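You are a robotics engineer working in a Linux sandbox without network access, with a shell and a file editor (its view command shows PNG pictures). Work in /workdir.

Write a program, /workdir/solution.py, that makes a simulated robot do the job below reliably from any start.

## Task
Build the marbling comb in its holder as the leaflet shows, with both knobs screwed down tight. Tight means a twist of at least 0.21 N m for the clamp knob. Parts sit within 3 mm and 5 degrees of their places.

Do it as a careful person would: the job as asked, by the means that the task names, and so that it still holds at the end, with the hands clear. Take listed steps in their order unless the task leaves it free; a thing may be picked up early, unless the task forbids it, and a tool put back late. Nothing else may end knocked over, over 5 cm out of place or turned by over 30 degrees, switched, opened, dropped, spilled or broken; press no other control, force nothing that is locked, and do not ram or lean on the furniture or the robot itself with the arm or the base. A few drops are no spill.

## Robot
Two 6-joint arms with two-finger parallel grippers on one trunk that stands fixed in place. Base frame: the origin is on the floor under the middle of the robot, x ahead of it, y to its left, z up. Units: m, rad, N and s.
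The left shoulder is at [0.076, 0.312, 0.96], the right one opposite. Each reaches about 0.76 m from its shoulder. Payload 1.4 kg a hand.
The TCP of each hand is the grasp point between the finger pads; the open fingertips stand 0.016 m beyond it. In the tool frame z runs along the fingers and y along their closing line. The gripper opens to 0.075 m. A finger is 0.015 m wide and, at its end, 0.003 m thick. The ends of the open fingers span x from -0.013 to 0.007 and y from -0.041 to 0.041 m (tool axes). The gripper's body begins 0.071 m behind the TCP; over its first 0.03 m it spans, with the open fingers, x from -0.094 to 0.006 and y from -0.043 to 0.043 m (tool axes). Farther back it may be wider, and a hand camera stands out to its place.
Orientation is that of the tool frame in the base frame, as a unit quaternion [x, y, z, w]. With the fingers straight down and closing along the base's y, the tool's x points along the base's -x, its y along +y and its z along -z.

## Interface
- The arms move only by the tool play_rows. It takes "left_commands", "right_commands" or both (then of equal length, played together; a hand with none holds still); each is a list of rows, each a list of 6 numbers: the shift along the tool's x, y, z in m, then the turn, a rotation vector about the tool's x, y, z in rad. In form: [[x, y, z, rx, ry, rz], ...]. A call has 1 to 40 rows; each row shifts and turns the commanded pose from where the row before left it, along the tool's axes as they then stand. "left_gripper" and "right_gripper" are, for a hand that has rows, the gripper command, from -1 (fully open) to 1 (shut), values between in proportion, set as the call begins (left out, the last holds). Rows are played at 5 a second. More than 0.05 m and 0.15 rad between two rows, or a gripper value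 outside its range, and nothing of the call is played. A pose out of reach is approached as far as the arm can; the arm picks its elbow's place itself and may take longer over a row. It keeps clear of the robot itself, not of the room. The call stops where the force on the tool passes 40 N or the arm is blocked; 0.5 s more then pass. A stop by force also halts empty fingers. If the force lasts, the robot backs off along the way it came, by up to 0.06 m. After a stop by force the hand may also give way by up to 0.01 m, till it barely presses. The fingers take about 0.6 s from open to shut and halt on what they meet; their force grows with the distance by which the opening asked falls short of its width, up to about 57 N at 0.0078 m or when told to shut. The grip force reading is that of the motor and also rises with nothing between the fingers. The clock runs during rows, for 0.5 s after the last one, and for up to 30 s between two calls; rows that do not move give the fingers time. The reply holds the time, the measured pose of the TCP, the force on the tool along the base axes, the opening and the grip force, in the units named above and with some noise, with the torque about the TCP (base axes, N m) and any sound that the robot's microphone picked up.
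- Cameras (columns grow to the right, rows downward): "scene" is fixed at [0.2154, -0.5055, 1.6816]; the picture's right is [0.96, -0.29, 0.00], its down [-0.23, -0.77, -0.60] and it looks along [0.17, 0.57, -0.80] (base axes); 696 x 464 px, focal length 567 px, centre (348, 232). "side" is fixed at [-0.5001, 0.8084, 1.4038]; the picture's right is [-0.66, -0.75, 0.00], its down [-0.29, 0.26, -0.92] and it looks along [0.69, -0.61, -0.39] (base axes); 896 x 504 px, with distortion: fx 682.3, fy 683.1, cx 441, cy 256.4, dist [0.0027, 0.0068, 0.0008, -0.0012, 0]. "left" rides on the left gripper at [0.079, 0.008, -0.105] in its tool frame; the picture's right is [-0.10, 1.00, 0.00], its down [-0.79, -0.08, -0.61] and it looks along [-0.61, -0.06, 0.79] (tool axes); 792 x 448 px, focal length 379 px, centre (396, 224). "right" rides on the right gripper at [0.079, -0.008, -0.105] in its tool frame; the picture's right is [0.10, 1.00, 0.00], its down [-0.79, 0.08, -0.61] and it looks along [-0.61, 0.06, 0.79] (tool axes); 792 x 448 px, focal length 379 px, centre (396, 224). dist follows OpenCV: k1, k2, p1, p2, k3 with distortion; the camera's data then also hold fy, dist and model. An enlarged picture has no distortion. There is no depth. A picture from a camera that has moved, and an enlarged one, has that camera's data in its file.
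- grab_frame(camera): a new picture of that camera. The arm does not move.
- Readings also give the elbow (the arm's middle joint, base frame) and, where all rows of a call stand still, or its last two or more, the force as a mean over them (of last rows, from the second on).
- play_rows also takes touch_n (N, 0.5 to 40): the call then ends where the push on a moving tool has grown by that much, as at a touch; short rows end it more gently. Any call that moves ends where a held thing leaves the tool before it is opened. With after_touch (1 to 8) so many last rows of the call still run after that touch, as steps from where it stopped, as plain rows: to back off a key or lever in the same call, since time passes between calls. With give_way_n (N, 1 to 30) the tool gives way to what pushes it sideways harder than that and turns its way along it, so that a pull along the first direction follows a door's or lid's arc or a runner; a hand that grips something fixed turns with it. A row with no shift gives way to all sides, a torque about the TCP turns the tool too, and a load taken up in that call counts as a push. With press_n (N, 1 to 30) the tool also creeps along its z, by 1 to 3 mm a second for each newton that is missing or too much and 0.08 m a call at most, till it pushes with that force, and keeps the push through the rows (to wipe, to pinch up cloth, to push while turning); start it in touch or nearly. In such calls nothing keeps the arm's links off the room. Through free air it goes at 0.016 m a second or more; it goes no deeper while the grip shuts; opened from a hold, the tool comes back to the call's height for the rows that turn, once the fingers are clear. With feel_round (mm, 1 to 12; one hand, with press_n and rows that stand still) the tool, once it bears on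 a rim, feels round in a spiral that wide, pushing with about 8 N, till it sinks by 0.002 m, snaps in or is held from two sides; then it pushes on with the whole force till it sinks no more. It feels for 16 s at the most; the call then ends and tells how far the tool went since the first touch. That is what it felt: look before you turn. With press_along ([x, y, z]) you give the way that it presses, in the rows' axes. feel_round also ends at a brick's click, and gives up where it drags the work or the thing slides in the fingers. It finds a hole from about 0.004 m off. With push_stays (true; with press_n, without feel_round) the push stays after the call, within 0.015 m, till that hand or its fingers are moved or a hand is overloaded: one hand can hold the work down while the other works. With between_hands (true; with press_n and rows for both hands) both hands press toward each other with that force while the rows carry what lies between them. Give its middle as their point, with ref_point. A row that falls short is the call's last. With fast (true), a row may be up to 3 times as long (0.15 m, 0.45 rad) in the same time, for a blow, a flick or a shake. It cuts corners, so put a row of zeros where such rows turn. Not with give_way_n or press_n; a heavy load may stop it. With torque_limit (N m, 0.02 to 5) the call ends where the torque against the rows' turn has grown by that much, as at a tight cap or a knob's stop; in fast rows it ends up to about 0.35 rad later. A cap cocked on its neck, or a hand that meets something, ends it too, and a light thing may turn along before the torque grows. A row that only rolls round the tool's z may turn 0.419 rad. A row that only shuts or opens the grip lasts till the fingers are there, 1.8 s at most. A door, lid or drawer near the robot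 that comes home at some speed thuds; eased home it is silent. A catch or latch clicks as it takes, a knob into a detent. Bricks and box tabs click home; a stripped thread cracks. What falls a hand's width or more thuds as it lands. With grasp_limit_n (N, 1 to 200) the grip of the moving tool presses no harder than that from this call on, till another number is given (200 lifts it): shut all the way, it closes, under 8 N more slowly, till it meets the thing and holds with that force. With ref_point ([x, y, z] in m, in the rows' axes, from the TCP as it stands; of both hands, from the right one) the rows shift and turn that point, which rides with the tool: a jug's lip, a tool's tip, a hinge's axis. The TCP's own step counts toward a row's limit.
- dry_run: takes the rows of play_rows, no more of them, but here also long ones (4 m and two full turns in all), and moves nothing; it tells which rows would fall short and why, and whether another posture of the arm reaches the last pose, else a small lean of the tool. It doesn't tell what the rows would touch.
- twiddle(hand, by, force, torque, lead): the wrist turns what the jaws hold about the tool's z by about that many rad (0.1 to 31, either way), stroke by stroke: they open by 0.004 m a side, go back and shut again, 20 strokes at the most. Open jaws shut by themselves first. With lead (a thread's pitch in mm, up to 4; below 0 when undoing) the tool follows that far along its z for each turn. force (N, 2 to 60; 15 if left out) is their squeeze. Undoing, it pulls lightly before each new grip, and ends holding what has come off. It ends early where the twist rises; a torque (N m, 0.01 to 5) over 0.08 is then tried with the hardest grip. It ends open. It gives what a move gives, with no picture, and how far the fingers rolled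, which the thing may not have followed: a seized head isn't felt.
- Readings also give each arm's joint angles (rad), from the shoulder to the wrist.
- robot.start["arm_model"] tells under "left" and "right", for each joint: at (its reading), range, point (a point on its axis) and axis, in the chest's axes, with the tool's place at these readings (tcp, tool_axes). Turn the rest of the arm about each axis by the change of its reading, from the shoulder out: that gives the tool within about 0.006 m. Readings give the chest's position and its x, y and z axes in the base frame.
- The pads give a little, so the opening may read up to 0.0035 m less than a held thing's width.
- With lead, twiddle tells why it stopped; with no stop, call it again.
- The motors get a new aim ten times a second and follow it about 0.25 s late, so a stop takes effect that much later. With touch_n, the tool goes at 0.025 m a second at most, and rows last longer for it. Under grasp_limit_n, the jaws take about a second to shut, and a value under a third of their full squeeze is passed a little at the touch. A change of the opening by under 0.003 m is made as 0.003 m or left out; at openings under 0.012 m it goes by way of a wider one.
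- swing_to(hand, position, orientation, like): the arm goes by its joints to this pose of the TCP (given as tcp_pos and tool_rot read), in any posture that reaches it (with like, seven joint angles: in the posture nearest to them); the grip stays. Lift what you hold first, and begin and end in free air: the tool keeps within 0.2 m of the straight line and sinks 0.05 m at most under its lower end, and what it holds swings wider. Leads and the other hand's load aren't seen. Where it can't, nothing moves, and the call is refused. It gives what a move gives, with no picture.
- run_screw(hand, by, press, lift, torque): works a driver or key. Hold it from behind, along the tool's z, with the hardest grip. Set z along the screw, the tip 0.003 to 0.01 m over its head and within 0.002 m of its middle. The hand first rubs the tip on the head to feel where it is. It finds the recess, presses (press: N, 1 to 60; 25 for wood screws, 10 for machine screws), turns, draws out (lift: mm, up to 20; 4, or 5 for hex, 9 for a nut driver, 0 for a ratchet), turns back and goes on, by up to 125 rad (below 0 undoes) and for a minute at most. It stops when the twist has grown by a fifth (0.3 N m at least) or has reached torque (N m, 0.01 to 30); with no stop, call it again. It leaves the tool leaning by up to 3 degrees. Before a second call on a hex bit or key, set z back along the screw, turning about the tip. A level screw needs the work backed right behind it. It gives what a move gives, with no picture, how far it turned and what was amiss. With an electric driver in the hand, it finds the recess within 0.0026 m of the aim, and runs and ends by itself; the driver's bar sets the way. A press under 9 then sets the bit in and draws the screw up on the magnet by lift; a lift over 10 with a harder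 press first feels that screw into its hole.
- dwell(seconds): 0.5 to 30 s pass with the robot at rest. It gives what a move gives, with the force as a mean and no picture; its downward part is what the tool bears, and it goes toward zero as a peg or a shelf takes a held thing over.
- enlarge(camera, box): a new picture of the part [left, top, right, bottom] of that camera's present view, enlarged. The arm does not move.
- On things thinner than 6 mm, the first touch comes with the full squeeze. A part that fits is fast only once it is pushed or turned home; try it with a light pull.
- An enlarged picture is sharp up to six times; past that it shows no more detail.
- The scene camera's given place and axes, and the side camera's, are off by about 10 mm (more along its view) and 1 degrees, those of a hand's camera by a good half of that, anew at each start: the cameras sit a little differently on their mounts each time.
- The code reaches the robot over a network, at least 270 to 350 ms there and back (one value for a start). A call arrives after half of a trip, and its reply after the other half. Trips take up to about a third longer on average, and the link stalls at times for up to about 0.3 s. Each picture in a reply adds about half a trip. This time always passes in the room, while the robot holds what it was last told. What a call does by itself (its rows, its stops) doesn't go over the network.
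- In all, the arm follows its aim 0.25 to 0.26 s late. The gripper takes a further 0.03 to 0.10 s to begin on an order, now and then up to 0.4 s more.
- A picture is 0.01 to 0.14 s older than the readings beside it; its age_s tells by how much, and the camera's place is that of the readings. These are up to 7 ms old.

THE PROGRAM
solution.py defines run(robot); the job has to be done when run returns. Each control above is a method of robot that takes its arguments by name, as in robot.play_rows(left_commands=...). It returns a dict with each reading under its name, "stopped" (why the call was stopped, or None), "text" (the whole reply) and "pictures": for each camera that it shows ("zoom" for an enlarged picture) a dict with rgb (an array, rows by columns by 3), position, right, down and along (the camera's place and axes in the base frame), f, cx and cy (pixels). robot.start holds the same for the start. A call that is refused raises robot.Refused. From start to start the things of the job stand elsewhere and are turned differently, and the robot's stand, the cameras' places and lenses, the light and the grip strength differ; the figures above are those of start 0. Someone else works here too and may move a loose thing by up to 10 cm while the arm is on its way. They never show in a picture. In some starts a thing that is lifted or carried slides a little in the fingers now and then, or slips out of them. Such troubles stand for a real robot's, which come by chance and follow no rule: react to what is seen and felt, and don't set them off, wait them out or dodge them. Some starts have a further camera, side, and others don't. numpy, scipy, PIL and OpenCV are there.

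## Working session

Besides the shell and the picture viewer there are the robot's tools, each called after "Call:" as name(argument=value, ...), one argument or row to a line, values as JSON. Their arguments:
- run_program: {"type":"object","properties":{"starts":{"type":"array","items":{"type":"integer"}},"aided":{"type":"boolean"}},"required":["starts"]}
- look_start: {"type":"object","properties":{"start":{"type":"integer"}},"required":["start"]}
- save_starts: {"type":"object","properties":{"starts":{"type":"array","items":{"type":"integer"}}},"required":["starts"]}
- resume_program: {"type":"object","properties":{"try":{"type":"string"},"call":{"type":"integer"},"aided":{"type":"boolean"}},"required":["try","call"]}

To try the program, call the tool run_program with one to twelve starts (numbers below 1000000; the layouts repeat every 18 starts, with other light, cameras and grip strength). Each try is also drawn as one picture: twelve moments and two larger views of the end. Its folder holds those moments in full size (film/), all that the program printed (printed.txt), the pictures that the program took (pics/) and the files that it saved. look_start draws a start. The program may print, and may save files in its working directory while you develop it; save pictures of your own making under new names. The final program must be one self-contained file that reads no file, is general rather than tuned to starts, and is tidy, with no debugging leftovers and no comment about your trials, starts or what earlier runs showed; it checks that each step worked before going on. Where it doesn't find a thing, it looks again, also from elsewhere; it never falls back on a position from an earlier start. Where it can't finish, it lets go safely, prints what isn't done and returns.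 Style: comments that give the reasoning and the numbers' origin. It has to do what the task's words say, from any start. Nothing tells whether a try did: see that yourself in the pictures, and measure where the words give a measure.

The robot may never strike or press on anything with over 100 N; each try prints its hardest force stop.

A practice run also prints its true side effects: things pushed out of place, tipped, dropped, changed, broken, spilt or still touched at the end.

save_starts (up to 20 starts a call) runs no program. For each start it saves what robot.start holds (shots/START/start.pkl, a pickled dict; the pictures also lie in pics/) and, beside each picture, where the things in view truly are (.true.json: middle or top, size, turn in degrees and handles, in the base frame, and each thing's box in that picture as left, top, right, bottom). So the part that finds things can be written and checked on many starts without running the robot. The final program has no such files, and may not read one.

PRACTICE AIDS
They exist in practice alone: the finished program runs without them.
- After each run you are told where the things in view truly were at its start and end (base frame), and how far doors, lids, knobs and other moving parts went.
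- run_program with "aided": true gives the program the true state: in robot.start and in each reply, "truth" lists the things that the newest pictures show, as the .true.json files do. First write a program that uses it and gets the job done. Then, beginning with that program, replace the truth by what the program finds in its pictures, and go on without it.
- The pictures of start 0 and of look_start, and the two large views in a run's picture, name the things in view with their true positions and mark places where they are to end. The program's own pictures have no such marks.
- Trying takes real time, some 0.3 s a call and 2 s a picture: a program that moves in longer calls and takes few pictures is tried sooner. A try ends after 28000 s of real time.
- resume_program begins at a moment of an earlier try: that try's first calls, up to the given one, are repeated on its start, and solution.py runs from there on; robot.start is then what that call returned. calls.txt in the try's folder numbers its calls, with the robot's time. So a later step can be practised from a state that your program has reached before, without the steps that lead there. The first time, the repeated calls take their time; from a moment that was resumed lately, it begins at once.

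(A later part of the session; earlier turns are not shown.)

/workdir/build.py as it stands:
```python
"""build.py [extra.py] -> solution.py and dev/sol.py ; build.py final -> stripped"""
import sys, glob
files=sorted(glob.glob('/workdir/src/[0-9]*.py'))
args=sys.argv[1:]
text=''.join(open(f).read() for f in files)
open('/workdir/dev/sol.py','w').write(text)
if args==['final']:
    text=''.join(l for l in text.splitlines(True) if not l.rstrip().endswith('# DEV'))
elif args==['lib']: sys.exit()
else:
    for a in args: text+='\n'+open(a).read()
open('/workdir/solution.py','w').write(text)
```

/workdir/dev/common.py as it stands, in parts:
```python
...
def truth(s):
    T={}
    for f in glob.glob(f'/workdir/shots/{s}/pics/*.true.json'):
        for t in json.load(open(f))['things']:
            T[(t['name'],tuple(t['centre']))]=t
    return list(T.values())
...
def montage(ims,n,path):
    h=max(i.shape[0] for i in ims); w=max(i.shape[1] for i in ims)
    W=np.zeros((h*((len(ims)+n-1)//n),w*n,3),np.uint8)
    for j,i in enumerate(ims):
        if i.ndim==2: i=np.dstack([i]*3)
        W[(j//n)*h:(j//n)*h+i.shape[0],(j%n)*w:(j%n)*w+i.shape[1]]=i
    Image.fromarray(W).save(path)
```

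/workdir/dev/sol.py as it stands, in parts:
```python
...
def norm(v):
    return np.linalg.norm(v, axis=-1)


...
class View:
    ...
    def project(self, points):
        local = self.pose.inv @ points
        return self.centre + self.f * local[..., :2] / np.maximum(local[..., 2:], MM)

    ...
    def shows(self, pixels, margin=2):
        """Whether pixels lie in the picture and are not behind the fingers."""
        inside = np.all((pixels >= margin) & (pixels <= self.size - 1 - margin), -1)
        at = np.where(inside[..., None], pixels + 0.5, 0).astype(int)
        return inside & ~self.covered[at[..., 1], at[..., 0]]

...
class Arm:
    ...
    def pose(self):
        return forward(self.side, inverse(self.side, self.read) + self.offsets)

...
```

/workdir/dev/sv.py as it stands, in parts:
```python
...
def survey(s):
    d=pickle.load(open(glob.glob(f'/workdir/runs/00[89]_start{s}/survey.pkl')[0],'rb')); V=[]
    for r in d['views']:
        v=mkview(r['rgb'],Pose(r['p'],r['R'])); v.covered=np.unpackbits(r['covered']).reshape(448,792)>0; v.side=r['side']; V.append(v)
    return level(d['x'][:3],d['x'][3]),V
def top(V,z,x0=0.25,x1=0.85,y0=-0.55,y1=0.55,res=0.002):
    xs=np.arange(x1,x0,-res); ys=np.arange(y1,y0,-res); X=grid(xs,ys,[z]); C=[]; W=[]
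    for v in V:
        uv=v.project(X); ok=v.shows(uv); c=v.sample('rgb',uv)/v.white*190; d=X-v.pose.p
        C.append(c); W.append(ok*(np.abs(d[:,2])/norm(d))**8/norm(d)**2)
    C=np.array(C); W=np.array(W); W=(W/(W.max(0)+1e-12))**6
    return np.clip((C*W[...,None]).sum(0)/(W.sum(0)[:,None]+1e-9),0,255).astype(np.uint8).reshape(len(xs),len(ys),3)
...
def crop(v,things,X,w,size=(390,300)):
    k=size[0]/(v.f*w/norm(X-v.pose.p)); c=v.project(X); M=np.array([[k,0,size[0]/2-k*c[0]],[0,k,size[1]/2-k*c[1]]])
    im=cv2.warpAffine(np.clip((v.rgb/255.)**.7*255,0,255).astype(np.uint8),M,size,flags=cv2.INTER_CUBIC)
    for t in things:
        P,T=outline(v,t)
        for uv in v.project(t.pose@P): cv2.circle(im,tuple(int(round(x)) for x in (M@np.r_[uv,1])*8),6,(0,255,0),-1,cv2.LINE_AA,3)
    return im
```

```bash
cd /workdir; cat src/30_arm.py dev/e5.py dev/sv.py dev/common.py
```

```text
# ---------------------------------------------------------------- the arms
# Link sizes and joint ranges are those of robot.start["arm_model"]. The six angles used here are:
# bearing, lean of the upper arm, bend of the elbow, bend of the wrist, side swing and roll.

UPPER_ARM, FOREARM, WRIST_LINK = 0.264, 0.25224, 0.074
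WRIST_TO_TCP = np.array([0.044, 0, 0.1663])
JOINT_LOW = np.array([-2.0, -1.5, 0.46, -1.27, -1.48, -2.02])  # the elbow is kept off its stretched, singular end
JOINT_HIGH = np.array([2.0, 2.0, 2.75, 1.74, 1.48, 2.02])


def arm_base(side):
    return np.array([0.06, 0.3 * SIDE[side], 0.96])


def forward(side, q):
    """The tool's pose at joint angles q."""
    leans = np.cumsum(q[..., 1:4], -1)
    out, up = (trig(leans) @ [UPPER_ARM, FOREARM, WRIST_LINK] for trig in (np.sin, np.cos))
    wrist = arm_base(side) + np.stack([(out + 0.02) * np.cos(q[..., 0]), (out + 0.02) * np.sin(q[..., 0]), up], -1)
    R = about(2, q[..., 0]) @ about(1, leans[..., 2]) @ about(0, -q[..., 4]) @ about(2, q[..., 5])
    return Pose(wrist + R @ WRIST_TO_TCP, R)


def inverse(side, pose):
    """The joint angles for a tool pose; out of reach the elbow's bend comes out negative."""
    wrist = pose.p - pose.R @ WRIST_TO_TCP - arm_base(side)
    R = about(2, -bearing(wrist)) @ pose.R
    last = np.arctan2(R[..., 0, 2], R[..., 2, 2]) % (2 * np.pi)
    out = norm(wrist[..., :2]) - 0.02 - WRIST_LINK * np.sin(last)
    up = wrist[..., 2] - WRIST_LINK * np.cos(last)
    cosine = (out ** 2 + up ** 2 - UPPER_ARM ** 2 - FOREARM ** 2) / (2 * UPPER_ARM * FOREARM)
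    bend = np.arccos(np.clip(cosine, -1, 1))
    lean = np.arctan2(out, up) - np.arctan2(FOREARM * np.sin(bend), UPPER_ARM + FOREARM * np.cos(bend))
    return np.stack([bearing(wrist), lean, bend + np.minimum(1 - cosine, 0), last - lean - bend,
                     np.arcsin(np.clip(R[..., 1, 2], -1, 1)), np.arctan2(R[..., 1, 0], R[..., 1, 1])], -1)


def nominal_mount(side):
    """The hand camera in the tool frame, as the robot gives it."""
    s = SIDE[side]
    axes = np.array([[-0.0975 * s, 0.9952, 0], [-0.7872, -0.0772 * s, -0.6119], [-0.609, -0.0596 * s, 0.791]])
    return Pose([0.0792, 0.0078 * s, -0.1047], turn(turn_vector(axes.T)))


# A finger's outline as its own camera sees it, in mm, with y counted outward from the pad.
FINGER_OUTLINE = np.array([(-41.5, 0.6, -31.4), (-6.2, -0.4, 13.8), (6.2, -0.2, 15.3), (8.0, 1.8, 13.6),
                           (8.3, 6.4, -13.5), (9.1, 21.2, -51.3)])
# Slices through a finger: z, far x, near x and thickness.
FINGER_SLICES = np.array([(15.5, -6, 5, 2), (12, -8, 8, 2.5), (4, -14, 8, 4), (-14, -27, 8.5, 6.5), (-34, -44, 9, 14),
                          (-52, -68, 9, 21.5), (-68, -94, 9, 30)])


def on_finger(points, finger, opening):
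    return points * MM * [1, finger, 1] + [0, finger * opening / 2, 0]


def finger_cover(view, mount, opening):
    """The pixels that the hand's own fingers and their rail cover."""
    corners = [[(x, y, z) for x, y in ((far, 0), (near, 0), (near, thick))] for z, far, near, thick in FINGER_SLICES]
    corners.append([(-94, 0, -90), (9, 0, -90), (9, 30, -90)])
    pieces = [on_finger(np.array(a + b), s, opening) for s in (-1, 1) for a, b in zip(corners, corners[1:])]
    pieces.append(grid([8], (-60, 60), (-57, -90)) * MM)
    cover = np.zeros(view.covered.shape, np.uint8)
    for piece in pieces:
        pixels = view.project(view.pose @ mount.inv @ piece).clip(-9000, 9000)
        cv2.fillConvexPoly(cover, cv2.convexHull(pixels.round().astype(np.int32)), 1)
    return cv2.dilate(cover, np.ones((int(view.f / 75),) * 2, np.uint8)) > 0


class Arm:
    """One arm. Poses are true poses in the base frame: the joints' offsets are put in and taken out here."""

    def __init__(self, robot, side):
        self.robot, self.side, self.base = robot, side, arm_base(side)
        self.offsets, self.mount, self.white = np.zeros(6), nominal_mount(side), None
        self.take(robot.start)
        self.aim = self.read  # the pose last commanded, as the motors would read it

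    def take(self, reply):
        self.reply = reply
        self.read = Pose(reply[self.side + "_tcp_pos"], Rotation.from_quat(reply[self.side + "_tool_rot"]).as_matrix())
        self.opening = reply[self.side + "_opening"]
        self.force = np.array(reply.get(self.side + "_mean force", reply[self.side + "_ft_force"]))

    @property
    def pose(self):
        return forward(self.side, inverse(self.side, self.read) + self.offsets)

    def joints(self, pose):
        return inverse(self.side, pose) - self.offsets

    def leeway(self, pose):
        """How far, in rad, the nearest joint stays from its limit at a pose (negative: out of reach)."""
        q = self.joints(pose)
        return np.minimum(q - JOINT_LOW, JOINT_HIGH - q).min(-1)

    def play(self, aims, opening=None, hold=0, **options):
        """Plays one row for each aim; returns why it stopped early, if it did."""
        aims = list(aims)
        aims += [aims[-1] if aims else self.aim] * hold
        if opening is not None:
            options[self.side + "_gripper"] = float(np.clip(1 - opening / 0.0375, -1, 1))
        for first in range(0, len(aims), 40):
            rows = []
            for aim in aims[first:first + 40]:
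                step, self.aim = self.aim.inv @ aim, aim
                rows.append(np.r_[step.p, turn_vector(step.R)].tolist())
            self.take(self.robot.play_rows(**{self.side + "_commands": rows}, **options))
            lag = self.aim.minus(self.read)
            note("play", self.side, self.reply["clock"], len(rows), self.pose.p, (lag[:3] / MM).round(1), (lag[3:] / DEG).round(1), self.force, self.opening, self.reply["stopped"] or "")  # DEV
            if self.reply["stopped"] or norm(lag[:3]) > 0.02:
                self.aim = self.read  # the robot has dropped its old aim
                return self.reply["stopped"] or "fell short"
        return None

    def swing(self, *poses, pace=1.0, **options):
        """Goes through poses on straight lines in joint space, which stay within the joints' ranges."""
        q, aims = inverse(self.side, self.aim), []
        for pose in poses:
            goal = self.joints(pose)
            fine = forward(self.side, np.linspace(q, goal, 21))
            steps = np.abs(fine[1:].minus(fine[:-1]))
            rows = 20 * max(norm(steps[:, :3]).max() / 0.046, norm(steps[:, 3:]).max() / 0.14) / pace
            aims += list(forward(self.side, np.linspace(q, goal, int(rows) + 2)[1:]))
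            q = goal
        return self.play(aims, **options)

    def look(self, at=None, width=None):
        """A picture from the hand's camera; enlarged to `width` metres round the point `at`, if given."""
        if at is None:
            picture = self.robot.grab_frame(camera=self.side)["pictures"][self.side]
        else:
            whole = View(self.robot.start["pictures"][self.side], self.pose @ self.mount, self.white)
            half = np.array([1, 0.565]) * np.clip(whole.f * width / 2 / norm(at - whole.pose.p), 66, 390)
            middle = np.clip(whole.project(at), half, whole.size - half)
            box_ = np.r_[middle - half, middle + half].tolist()
            picture = self.robot.enlarge(camera=self.side, box=box_)["pictures"]["zoom"]
        view = View(picture, white=None if at is None else self.white)
        read = view.pose @ nominal_mount(self.side).inv
        note("look", self.side, (read.minus(self.read)[:3] / MM).round(2), (read.minus(self.read)[3:] / DEG).round(2))  # DEV
        view.side, view.angles, view.opening = self.side, inverse(self.side, read), self.opening
        self.place(view)
        keep_view(view)  # DEV
        return view

    def place(self, view):
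        """Gives a view its camera's pose by the present calibration."""
        view.pose = forward(self.side, view.angles + self.offsets) @ self.mount
        view.covered = finger_cover(view, self.mount, view.opening)

    def find_mount(self, views):
        """Finds where the camera truly sits from the open fingers' outline, dark against what lies behind."""
        wires = [Wire(on_finger(FINGER_OUTLINE, s, self.opening)[::s], 1.5 * MM) for s in (-1, 1)]
        fingers = Thing("fingers", wires, Pose())
        for view in views:
            view.pose, view.covered = nominal_mount(self.side), np.zeros_like(view.covered)
        points, tangents = (v[::3] for v in outline(views[0], fingers))
        along = unit(views[0].project(points + 1e-4 * tangents) - views[0].project(points))
        outward = 3 * np.c_[along[:, 1], -along[:, 0]]

        def contrast(shifts):
            pixels = views[0].project(points + shifts[:, None])
            steps = [view.sample("tint", pixels + outward) - view.sample("tint", pixels - outward) for view in views]
            return np.clip(np.array(steps)[..., 2], -0.3, 0.3).mean((0, 2))

        shift, _ = anneal(contrast, [15 * MM] * 3, 1000)
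        fit = track(views, fingers.at(Pose(shift)), [5 * MM] * 3 + [0.2 * DEG] * 3, (4, 3, 2))
        if fit.share > 0.7:
            self.mount = fit.pose.inv @ nominal_mount(self.side)
        note("mount", self.side, fit.share, (self.mount.minus(nominal_mount(self.side)) / [MM, MM, MM, DEG, DEG, DEG]).round(2))  # DEV
        return fit.share > 0.7


class Calibration:
    """The holder's pose and both arms' offsets, fitted to all pictures of the holder so far.

    The motors' readings are degrees off, but by offsets that stay put: with them the tool is known to
    under a millimetre. The unknowns are the holder (x, y, z, yaw) and, for each arm, six joint offsets
    and a small shift and turn of the camera beyond what the fingers' outline tells.
    """

    USUAL = np.r_[0.6, 0, 0.811, 0, np.zeros(24)]
    SPREAD = np.r_[0.045, 0.045, 0.004, 0.04, np.tile([0.03, 0.012, 0.012, 0.05, 0.04, 0.04] + [0.0005] * 3 + [0.006] * 3, 2)]
    NOISE = np.diag([0.6 * MM] * 3 + [0.12 * DEG] * 3) ** 2  # what the joints' play leaves unexplained

    def __init__(self, arms):
        self.arms, self.x, self.covariance = arms, self.USUAL.copy(), np.diag(self.SPREAD ** 2)
        self.mounts, self.sightings = {}, {side: [] for side in arms}
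        self.holder = level(self.x[:3])

    def unknowns(self, side, x):
        own = x[4:16] if side == "left" else x[16:]
        return own[:6], self.mounts[side] @ Pose(own[6:9], turn(own[9:]))

    def add(self, view, fit):
        """Takes in one sighting of the holder, tracked round the camera's place."""
        whiten = np.linalg.cholesky(np.linalg.inv(4 * np.linalg.inv(fit.information) + self.NOISE)).T
        camera, sightings = fit.pose.inv @ view.pose, self.sightings[view.side]
        sightings.append((view.angles, camera.p, camera.R, whiten))
        del sightings[8:-30]  # the first, widely spread ones and the latest
        stacks = {side: [np.array(v) for v in zip(*seen)] for side, seen in self.sightings.items() if seen}

        def residuals(x):
            parts = [(x - self.USUAL) / self.SPREAD]
            for side, (angles, p, R, whiten) in stacks.items():
                offsets, mount = self.unknowns(side, x)
                error = (level(x[:3], x[3]) @ Pose(p, R)).minus(forward(side, angles + offsets) @ mount)
                parts.append((whiten @ error[..., None]).ravel())
            return np.concatenate(parts)

        self.x, self.covariance = gauss_newton(residuals, self.x, 4 if len(sightings) < 6 else 1)
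        self.holder = level(self.x[:3], self.x[3])
        for side in stacks:
            self.arms[side].offsets, self.arms[side].mount = self.unknowns(side, self.x)

    def doubt(self, view):
        """A root of the covariance with which the holder's pose round this view's camera is foreseen."""
        self.mounts.setdefault(view.side, self.arms[view.side].mount)

        def camera(x):
            offsets, mount = self.unknowns(view.side, x)
            seen = self.holder @ level(x[:3], x[3]).inv @ forward(view.side, view.angles + offsets) @ mount
            return seen.minus(view.pose)

        J = jacobian(camera, self.x)
        return np.linalg.cholesky(J @ self.covariance @ J.T + 4 * self.NOISE)

    def sight(self, view):
        """Finds the empty holder in a view from an arm that is not yet well known, and learns from it."""
        for _ in range(4):
            fit = locate([view], Thing("holder", BAR + HOLDER, self.holder), self.doubt(view), HOLDER_PATCHES,
                         pivot=view.pose.p)
            note("sight", view.side, 0, round(fit.share, 2), fit.count)  # DEV
            if fit.share > 0.86 and fit.count > 250:
                self.add(view, fit)
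                return True
        return False

def run(robot):
    _ONLINE[0]=True
    arms={h:Arm(robot,h) for h in SIDE}; cal=Calibration(arms)
    def spot(side,x,y,z,heading,tilt):
        s=SIDE[side]; return Pose([x,s*y,z],hand_turn(-s*heading*DEG,tilt*DEG))
    for h,a in arms.items(): a.swing(spot(h,0.30,0.40,1.0,10,0))
    views=[]
    for h,a in arms.items():
        v=a.look(); a.white=v.white; a.find_mount([View(robot.start['pictures'][h]),View(dict(rgb=v.rgb,f=v.f,cx=396,cy=224,right=[1,0,0],down=[0,1,0],along=[0,0,1],position=[0,0,0]))]); views.append(v)
        res=[]
        for k,p in enumerate([(0.42,0.08,1.0,10,15),(0.30,0.10,0.98,10,0),(0.42,0.33,0.95,60,20),(0.50,0.24,1.02,55,12),None,(0.36,0.30,0.95,-10,5)]):
            T=spot(h,*p) if p else spot(h,cal.holder.p[0]-0.09,SIDE[h]*cal.holder.p[1]+0.10,0.94,20,32)
            note('leeway',a.leeway(T))
            a.swing(T,opening=0,hold=1); v=a.look(); views.append(v); res.append(int(cal.sight(v)))
            if k==1:
                for j in range(2): a.play([],hold=1)
        print(h,res)
        a.swing(spot(h,0.25,0.45,1.02,0,0))
    print(cal.x[:4],np.degrees(cal.x[4:10]).round(1),np.degrees(cal.x[16:22]).round(1))
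    for v in views: arms[v.side].place(v)
    _pickle.dump(dict(x=cal.x,views=[dict(side=v.side,p=v.pose.p,R=v.pose.R,covered=np.packbits(v.covered),rgb=v.rgb) for v in views]),open('survey.pkl','wb'))
from common import *
from sol import *
def mkview(rgb,pose,f=379.3,cx=396,cy=224,white=None):
    return View(dict(rgb=rgb,f=f,cx=cx,cy=cy,right=[1,0,0],down=[0,1,0],along=[0,0,1],position=[0,0,0]),pose,white)
def survey(s):
    d=pickle.load(open(glob.glob(f'/workdir/runs/00[89]_start{s}/survey.pkl')[0],'rb')); V=[]
    for r in d['views']:
        v=mkview(r['rgb'],Pose(r['p'],r['R'])); v.covered=np.unpackbits(r['covered']).reshape(448,792)>0; v.side=r['side']; V.append(v)
    return level(d['x'][:3],d['x'][3]),V
def top(V,z,x0=0.25,x1=0.85,y0=-0.55,y1=0.55,res=0.002):
    xs=np.arange(x1,x0,-res); ys=np.arange(y1,y0,-res); X=grid(xs,ys,[z]); C=[]; W=[]
    for v in V:
        uv=v.project(X); ok=v.shows(uv); c=v.sample('rgb',uv)/v.white*190; d=X-v.pose.p
        C.append(c); W.append(ok*(np.abs(d[:,2])/norm(d))**8/norm(d)**2)
    C=np.array(C); W=np.array(W); W=(W/(W.max(0)+1e-12))**6
    return np.clip((C*W[...,None]).sum(0)/(W.sum(0)[:,None]+1e-9),0,255).astype(np.uint8).reshape(len(xs),len(ys),3)
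def dots(v,things,scale=1,others=(),im=None):
    im=cv2.resize(np.clip((v.rgb/255.)**.75*255,0,255).astype(np.uint8),None,fx=scale,fy=scale,interpolation=cv2.INTER_CUBIC) if im is None else im
    for t in things:
        P,T=outline(v,t,others)
        for uv in v.project(t.pose@P): cv2.circle(im,tuple(int(round(x)) for x in ((uv+0.5)*scale-0.5)*8),5,(0,255,0),-1,cv2.LINE_AA,3)
    return im
def crop(v,things,X,w,size=(390,300)):
    k=size[0]/(v.f*w/norm(X-v.pose.p)); c=v.project(X); M=np.array([[k,0,size[0]/2-k*c[0]],[0,k,size[1]/2-k*c[1]]])
    im=cv2.warpAffine(np.clip((v.rgb/255.)**.7*255,0,255).astype(np.uint8),M,size,flags=cv2.INTER_CUBIC)
    for t in things:
        P,T=outline(v,t)
        for uv in v.project(t.pose@P): cv2.circle(im,tuple(int(round(x)) for x in (M@np.r_[uv,1])*8),6,(0,255,0),-1,cv2.LINE_AA,3)
    return im
import numpy as np, pickle, json, glob, cv2
from PIL import Image
from scipy.spatial.transform import Rotation as Rot
np.set_printoptions(precision=4, suppress=True, linewidth=170)
def load_start(s): return pickle.load(open(f'/workdir/shots/{s}/start.pkl','rb'))
def truth(s):
    T={}
    for f in glob.glob(f'/workdir/shots/{s}/pics/*.true.json'):
        for t in json.load(open(f))['things']:
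            T[(t['name'],tuple(t['centre']))]=t
    return list(T.values())
def load_pic(path):
    path=path.replace('.png','')
    d=json.load(open(path+'.json'))
    for k in ('position','right','down','along'): d[k]=np.array(d[k])
    d['rgb']=np.array(Image.open(path+'.png').convert('RGB'))
    return d
def proj(p,X):
    X=np.asarray(X,float)-p['position']
    z=X@p['along']
    return np.stack([p['cx']+p['f']*(X@p['right'])/z,p['cy']+p.get('fy',p['f'])*(X@p['down'])/z],-1)
def rect(p,z,x0=0.25,x1=0.85,y0=-0.55,y1=0.55,res=0.002):
    xs=np.arange(x1,x0,-res); ys=np.arange(y1,y0,-res)
    X=np.stack(np.broadcast_arrays(xs[:,None],ys[None,:],z),-1)
    uv=proj(p,X).astype(np.float32)
    return cv2.remap(p['rgb'],uv[...,0]-0.5,uv[...,1]-0.5,cv2.INTER_LINEAR)
def montage(ims,n,path):
    h=max(i.shape[0] for i in ims); w=max(i.shape[1] for i in ims)
    W=np.zeros((h*((len(ims)+n-1)//n),w*n,3),np.uint8)
    for j,i in enumerate(ims):
        if i.ndim==2: i=np.dstack([i]*3)
        W[(j//n)*h:(j//n)*h+i.shape[0],(j%n)*w:(j%n)*w+i.shape[1]]=i
    Image.fromarray(W).save(path)
```

View /workdir/start0/pics/000_scene.png

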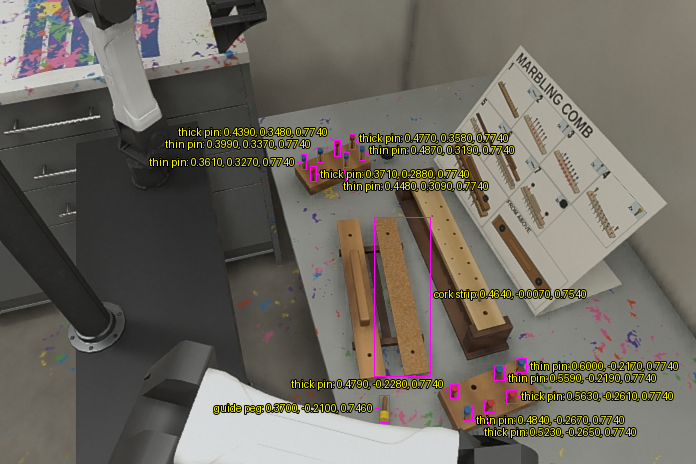

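```bash
cd /workdir; ls v | head -80; ls runs/008_start0 runs/008_start0/pics; cd dev; python -c "
from common import *
for t in truth(0): print(t)
" | cut -c1-260
```

```text
a.png
b.png
m0.png
m1.png
m14.png
m2.png
m4.png
m9.png
runs/008_start0:
calls.txt
film
film.png
log.txt
pics
printed.txt
solution.py
survey.pkl
views.pkl

runs/008_start0/pics:
000_left.json
000_left.png
000_right.json
000_right.png
000_scene.json
000_scene.png
000_side.json
000_side.png
003_left.json
003_left.png
006_left.json
006_left.png
008_left.json
008_left.png
013_left.json
013_left.png
016_left.json
016_left.png
018_left.json
018_left.png
021_left.json
021_left.png
023_right.json
023_right.png
026_right.json
026_right.png
028_right.json
028_right.png
033_right.json
033_right.png
036_right.json
036_right.png
039_right.json
039_right.png
042_right.json
042_right.png
{'name': 'thin pin', 'centre': [0.361, 0.327, 0.774], 'size': [0.012, 0.012, 0.061], 'yaw': 105.0, 'tilt': 2, 'foot_top_z': [0.744, 0.805], 'box': [242, 178, 262, 206]}
{'name': 'thick pin', 'centre': [0.371, 0.288, 0.774], 'size': [0.012, 0.012, 0.061], 'yaw': 105.0, 'tilt': 2, 'foot_top_z': [0.744, 0.805], 'box': [209, 189, 232, 218]}
{'name': 'thin pin', 'centre': [0.399, 0.337, 0.774], 'size': [0.012, 0.012, 0.061], 'yaw': 105.0, 'tilt': 2, 'foot_top_z': [0.744, 0.805], 'box': [265, 206, 282, 234]}
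{'name': 'guide peg', 'centre': [0.594, 0.235, 0.751], 'size': [0.016, 0.016, 0.043], 'yaw': 132.0, 'tilt': 99, 'foot_top_z': [0.738, 0.763]}
{'name': 'thick pin', 'centre': [0.439, 0.348, 0.774], 'size': [0.012, 0.012, 0.061], 'yaw': 105.0, 'tilt': 2, 'foot_top_z': [0.744, 0.805]}
{'name': 'thin pin', 'centre': [0.448, 0.309, 0.774], 'size': [0.012, 0.012, 0.061], 'yaw': 105.0, 'tilt': 2, 'foot_top_z': [0.744, 0.805]}
{'name': 'thick pin', 'centre': [0.477, 0.358, 0.774], 'size': [0.012, 0.012, 0.061], 'yaw': 105.0, 'tilt': 2, 'foot_top_z': [0.744, 0.805], 'box': [304, 253, 318, 281]}
{'name': 'thin pin', 'centre': [0.487, 0.319, 0.774], 'size': [0.012, 0.012, 0.061], 'yaw': 105.0, 'tilt': 2, 'foot_top_z': [0.744, 0.805]}
{'name': 'thick pin', 'centre': [0.479, -0.228, 0.774], 'size': [0.012, 0.012, 0.061], 'yaw': 96.0, 'tilt': 2, 'foot_top_z': [0.744, 0.805]}
{'name': 'thin pin', 'centre': [0.484, -0.267, 0.774], 'size': [0.012, 0.012, 0.061], 'yaw': 96.0, 'tilt': 2, 'foot_top_z': [0.744, 0.805]}
{'name': 'guide peg', 'centre': [0.37, -0.21, 0.746], 'size': [0.016, 0.016, 0.043], 'yaw': -20.0, 'tilt': 82, 'foot_top_z': [0.734, 0.759]}
{'name': 'thick pin', 'centre': [0.523, -0.265, 0.774], 'size': [0.012, 0.012, 0.061], 'yaw': 96.0, 'tilt': 2, 'foot_top_z': [0.744, 0.805]}
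{'name': 'thin pin', 'centre': [0.559, -0.219, 0.774], 'size': [0.012, 0.012, 0.061], 'yaw': 96.0, 'tilt': 2, 'foot_top_z': [0.744, 0.805]}
{'name': 'thick pin', 'centre': [0.563, -0.261, 0.774], 'size': [0.012, 0.012, 0.061], 'yaw': 96.0, 'tilt': 2, 'foot_top_z': [0.744, 0.805]}
{'name': 'thin pin', 'centre': [0.6, -0.217, 0.774], 'size': [0.012, 0.012, 0.061], 'yaw': 96.0, 'tilt': 2, 'foot_top_z': [0.744, 0.805]}
{'name': 'cork strip', 'centre': [0.464, -0.007, 0.754], 'size': [0.336, 0.044, 0.004], 'yaw': -98.0, 'tilt': 0, 'foot_top_z': [0.752, 0.756], 'box': [0, 253, 179, 280]}
```

```bash
cd /workdir/dev; python ../build.py lib; cat > t16.py <<'E'
from sv import *
H,V=survey(0)
im=top(V,0.75,res=0.001)
Image.fromarray(im).save('../v/a.png')
montage([cv2.resize(v.rgb[::-1,::-1].copy(),None,fx=.5,fy=.5,interpolation=cv2.INTER_AREA) for v in V],4,'../v/b.png')
E
python t16.py
```

```text
(no output)
```

View /workdir/v/a.png

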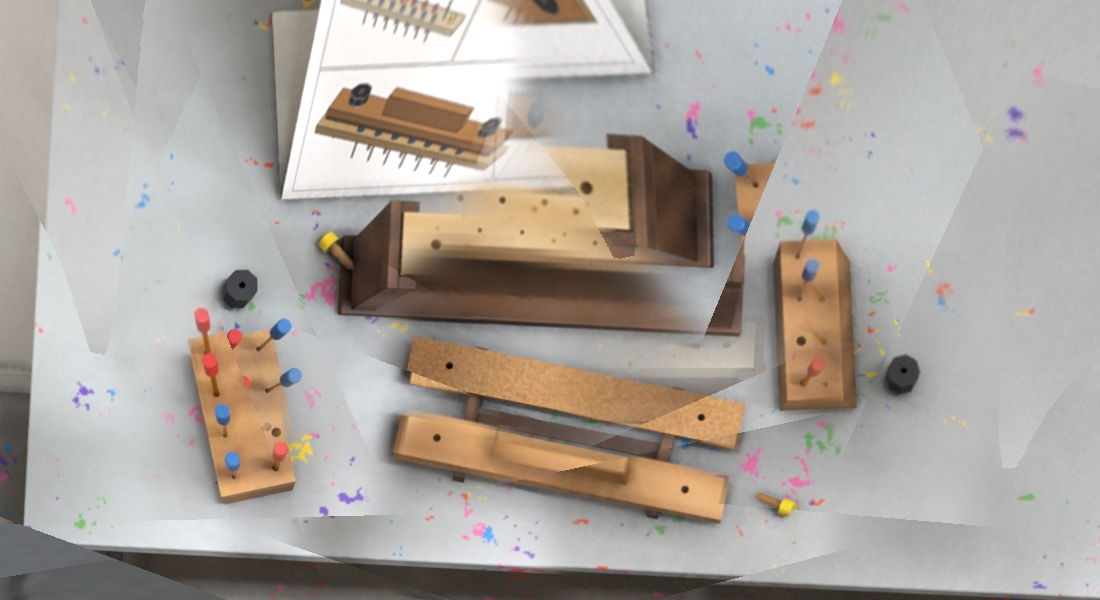

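View /workdir/v/b.png

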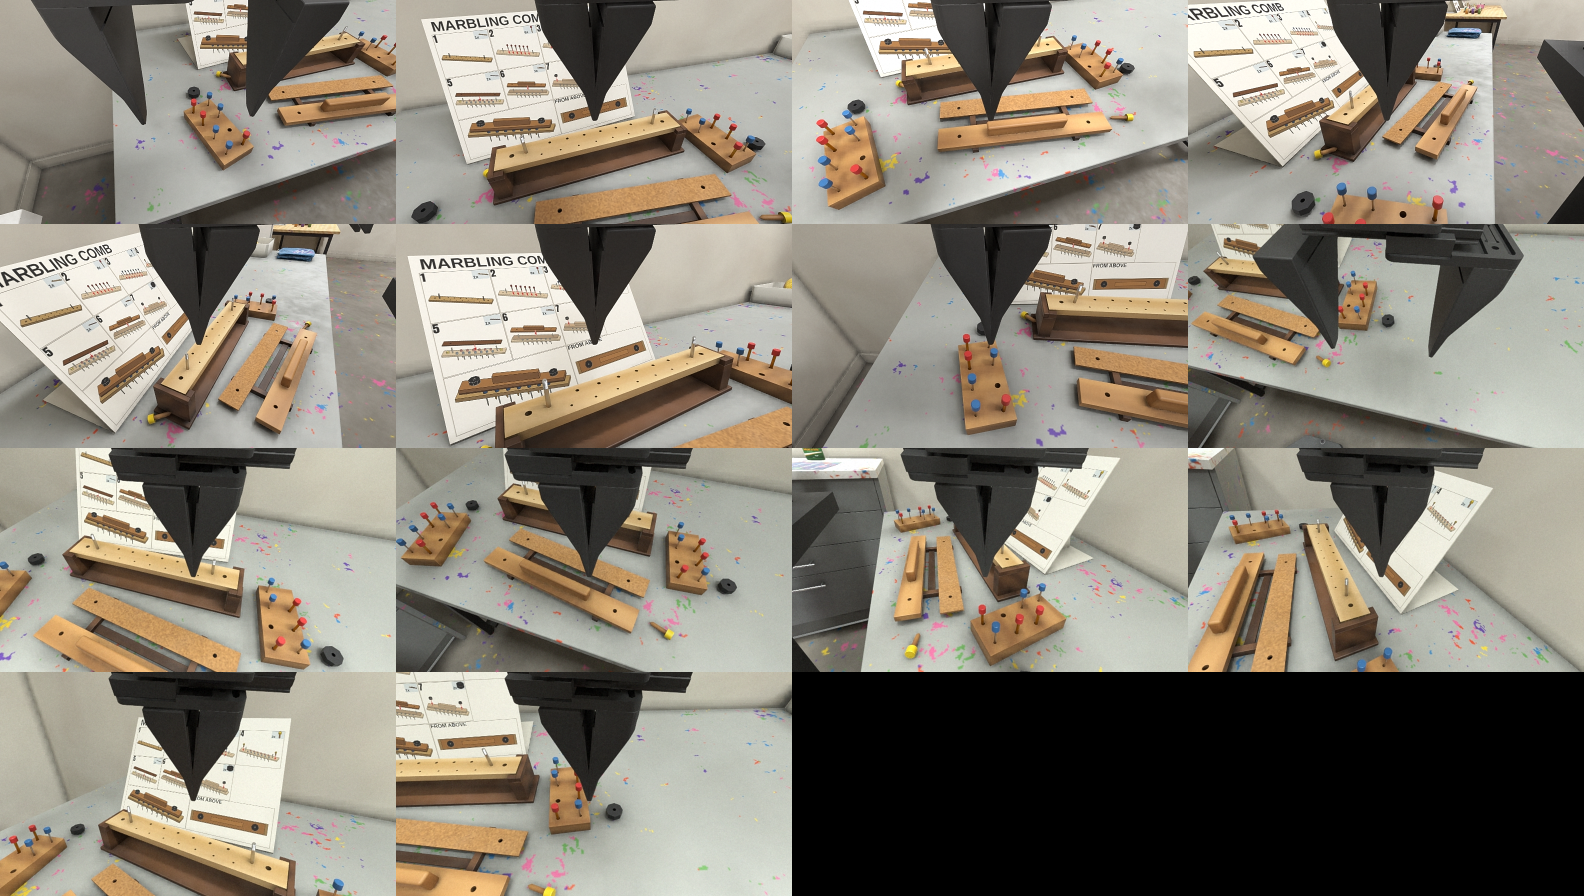

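```bash
cd /workdir; grep -E "^(play|look)" runs/008_start0/log.txt | cut -c1-170 | head -50; cat dev/e4.py | head -60; sed -n 1,12p runs/008_start0/calls.txt | cut -c1-250
```

```text
play left 1.3 3 [0.2991 0.4011 1.0002] [ 0.9 -1.1 -0.2] [-0.  -0.   0.1] [-0.3  0.6 -0.6] 0.0749 
play right 2.6 2 [ 0.2994 -0.4001  1.    ] [0.6 0.1 0. ] [0.1 0.2 0.4] [0.2 0.3 0.7] 0.0749 
look left [ 0.25 -0.72 -0.87] [ 0.16  0.01 -0.11]
play left 6.3 11 [0.4187 0.0794 0.9999] [1.3 0.6 0.1] [ 0.1 -0.1  0.3] [-2.8  2.2 -1.5] 0.0 
look left [ 0.58  0.15 -0.25] [ 0.12 -0.07 -0.12]
play left 9.4 4 [0.3005 0.1006 0.9777] [-0.5 -0.6  2.3] [-0.3  0.3  0.2] [ 1.5 -1.  -0.2] 0.0 
look left [-0.93 -0.39 -0.06] [ 0.05  0.09 -0.04]
play left 11.7 1 [0.2998 0.1012 0.9794] [ 0.3 -0.   2.2] [-0.3  0.2  0.2] [ 0.06  0.02 -0.18] 0.0 
play left 12.8 1 [0.2998 0.1012 0.9794] [ 0.3 -0.   2.2] [-0.3  0.2  0.2] [-0.05  0.34  0.1 ] 0.0 
play left 15.5 9 [0.4198 0.3281 0.95  ] [0.2 1.9 0.1] [-0.3 -0.1 -0.4] [ 0.6  0.6 -0.8] 0.0 
look left [-0.38  0.27 -0.68] [0.15 0.02 0.01]
play left 18.4 6 [0.4921 0.2777 1.0072] [  8.4 -37.1  15.4] [3.1 1.  2.1] [-2.1 -0.3  0.3] 0.0 
look left [-0.04  0.07 -0.41] [ 0.11 -0.05 -0.06]
play left 21.9 7 [0.4901 0.1289 0.9395] [-0.5 -1.   0.5] [-0.3 -0.3  0.5] [ 0.9 -0.7 -0.3] 0.0 
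look left [-0.09  0.13 -0.55] [ 0.11  0.06 -0.03]
play left 25.4 7 [0.3597 0.3043 0.9495] [ 0.4 -4.3  0.4] [-0.3 -0.1  0.1] [-1.6 -0.6  0.2] 0.0 
look left [-0.05 -0.21 -0.2 ] [ 0.19 -0.09 -0.04]
play left 28.5 5 [0.251  0.453  1.0196] [-1.  -3.   0.4] [-0.5 -0.2 -0.4] [-0.8  0.2 -1.7] 0.0 
look right [ 0.35  0.34 -0.04] [0.21 0.07 0.06]
play right 32.1 11 [ 0.4206 -0.0802  1.    ] [-0.6  0.2  0. ] [-0.2  0.1 -0.1] [-1.6 -1.  -0.7] 0.0 
look right [0.74 0.45 0.23] [ 0.19 -0.02 -0.11]
play right 35.0 4 [ 0.3003 -0.1006  0.9798] [-0.3  0.6  0.3] [ 0.3 -0.1 -0. ] [ 1.3  0.2 -0.4] 0.0 
look right [0.55 0.02 0.22] [ 0.15  0.03 -0.04]
play right 37.2 1 [ 0.298  -0.1027  0.9812] [-0.3  0.6  0.3] [ 0.3 -0.1 -0. ] [0.98 0.82 0.77] 0.0 
play right 38.3 1 [ 0.2979 -0.1028  0.9812] [-0.2  0.7  0.3] [ 0.3 -0.1 -0. ] [0.78 1.04 0.58] 0.0 
play right 41.0 9 [ 0.4196 -0.3318  0.9504] [ 0.3  2.  -0.4] [0.  0.  0.3] [ 2.1 -0.8  0.4] 0.0 
look right [ 0.41  0.61 -0.24] [ 0.16  0.09 -0.03]
play right 45.7 6 [ 0.5519 -0.2554  1.0283] [-51.9  13.7 -12.8] [-2.7 13.  -1.3] [-4.   0.5 -3.2] 0.0 
look right [8.03 1.21 3.25] [ 0.5  -1.83 -0.03]
play right 50.7 7 [ 0.4074 -0.1008  0.9412] [69.2 11.7  5.4] [  2.5 -13.6   0.1] [2.2 1.7 0.6] 0.0 
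look right [2.83 1.18 3.63] [ 0.66 -0.72  0.03]
play right 56.0 7 [ 0.3617 -0.2998  0.9504] [-1.7 -0.2 -0.9] [-0.4  1.1 -0. ] [1.1 0.1 0.7] 0.0 
look right [0.84 0.44 0.17] [ 0.09 -0.08 -0.  ]
play right 59.4 6 [ 0.2497 -0.4501  1.0139] [0.4 0.5 5.8] [-0.6  1.1  0.1] [-0.6  1.7 -0.4] 0.0 
def run(robot):
    D=np.radians
    recs=[]
    cam=robot.start['pictures']['scene']
    key=round(float(cam['position'][1]),2)
    hx,hy={0.71:(0.625,-0.07),-0.51:(0.585,0.03),0.58:(0.62,0.09),-1.12:(0.58,-0.03)}[key]
    arms={h:Arm(robot,h) for h in ('right','left')}
    def szoom(X,w,camn='scene'):
        c=robot.start['pictures'][camn]; v=np.array(X)-c['position']; z=v@c['along']
        u=c['cx']+c['f']*(v@c['right'])/z; t=c['cy']+c['f']*(v@c['down'])/z; k=w*c['f']/z
        try: robot.enlarge(camera=camn,box=[u-k*.75,t-k/2,u+k*.75,t+k/2])
        except robot.Refused as e: log('ref',e)
    arms['right'].go([0.25,-0.5,1.02]); 
    for dy in (-0.14,0,0.14): szoom([hx,hy+dy,0.79],0.17)
    for h,sg in (('right',-1),('left',1)):
        a=arms[h]
        for (dx,dy,z,hd,tl) in [(-0.20,0.10,1.0,10,10),(-0.12,0.08,0.95,15,25),(-0.03,0.06,0.90,20,45),(-0.01,0.03,0.875,22,52),(-0.02,0.13,0.89,50,45),(-0.03,0.13,0.89,-25,45),(-0.08,0.28,0.90,65,30),(-0.16,0.24,0.88,40,25),(-0.14,0.06,0.9,75,10),(-0.12,0.2,0.9,-15,20),(-0.02,0.10,0.885,15,48)]:
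            p=np.array([hx+dx,hy+sg*dy,z]); R=tool_frame(-sg*D(hd),D(tl)); q,d=ik(h,p,R)
            if q is None or d>0.505: log('skip',d); continue
            r=a.go(p,R,hold=1); pic=a.pic()
            recs.append(dict(h=h,p=a.p,R=a.R,q=a.q,pic=pic,r={k:v for k,v in r.items() if k!='pictures'}))
            if tl==10 and hd==10:
                for g in (-1,0,1):
                    r=a.go(a.cp,grip=g,hold=3); recs.append(dict(h=h,fing=r[h+'_opening'],pic=a.zoom([270,120,530,267])))
                a.go(a.cp,grip=-1)
        a.go([0.3,sg*0.45,1.0],tool_frame(0,0))
    pickle.dump(recs,open('recs.pkl','wb'))
1 1.3 s play_rows
2 2.6 s play_rows
3 2.9 s grab_frame
4 6.3 s play_rows
5 6.7 s grab_frame
6 9.4 s play_rows
7 9.8 s grab_frame
8 11.7 s play_rows
9 12.8 s play_rows
10 15.5 s play_rows
11 15.9 s grab_frame
12 18.4 s play_rows
```

```bash
cd /workdir/dev; wc -l t1[0-5].py; cat t13.py | head -60; cat > t16.py <<'E'
from sv import *
H,V=survey(0)
ims=[]
for X,w in (((0.561,0.31,0.745),0.09),((0.40,0.13,0.76),0.2),((0.38,-0.08,0.76),0.2),((0.37,-0.21,0.746),0.08)):
    X=np.array(X)
    ok=[v for v in V if v.shows(v.project(X[None]),25)[0]]
    ok.sort(key=lambda v:norm(v.pose.p-X))
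    ims+=[crop(v,[],X,w)[::-1,::-1] for v in (ok*4)[:4]]
montage(ims,4,'../v/a.png')
E
python t16.py
```

```text
  48 t10.py
  13 t11.py
  25 t12.py
  19 t13.py
  14 t14.py
  11 t15.py
 130 total
from t8 import *
F=pickle.load(open('/tmp/fit.pkl','rb'))
def white(rgb):
    p=rgb[:rgb.shape[0]*6//10:4,::4].reshape(-1,3).astype(float)+4; L=np.log(p); c=np.c_[L[:,0]-L[:,1],L[:,1]-L[:,2]]
    ok=(np.abs(c).max(1)<.2)&(p[:,1]>.5*np.percentile(p[:,1],80)); return np.median(p[ok],0)
for s in S:
    x=F[s][0]; Hp=Pose(np.r_[x[:2],.811],rotv([0,0,x[3]]))
    T=truth(s); cork=[t for t in T if 'cork' in t['name']][0]
    for i,M in F[s][1].items():
        if i not in (0,1,2,7,9,11,12): continue
        v=R[s][i]['v']; v.pose=M; w=white(v.rgb); out=f'{s} {i} w{w.round().astype(int)}'
        def col(X):
            uv=v.project(np.array(X,float)); uv=uv[v.inside(uv,1)]
            if len(uv): uv=uv[~v.mask[uv[:,1].astype(int),uv[:,0].astype(int)]]
            if not len(uv): return ' '*18
            L=np.log((np.median(v.colours(uv[None])[0],0)+4)/w); return ' %5.2f %5.2f %5.2f'%(L[0]-L[1],L[1]-L[2],L[1])
        ys=np.linspace(-.11,.11,23)
        out+=' top'+col([(0,y,0) for y in ys])+' side'+col([(-.025,y,-.006) for y in ys])+' base'+col([(-.03,y,-.065) for y in ys])+' tab'+col([(-.05,y,-.071) for y in ys])+' cork'+col(Hp.inv@np.array([np.array(cork['centre'])+[0,y/2,0] for y in ys]))
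        print(out)
```

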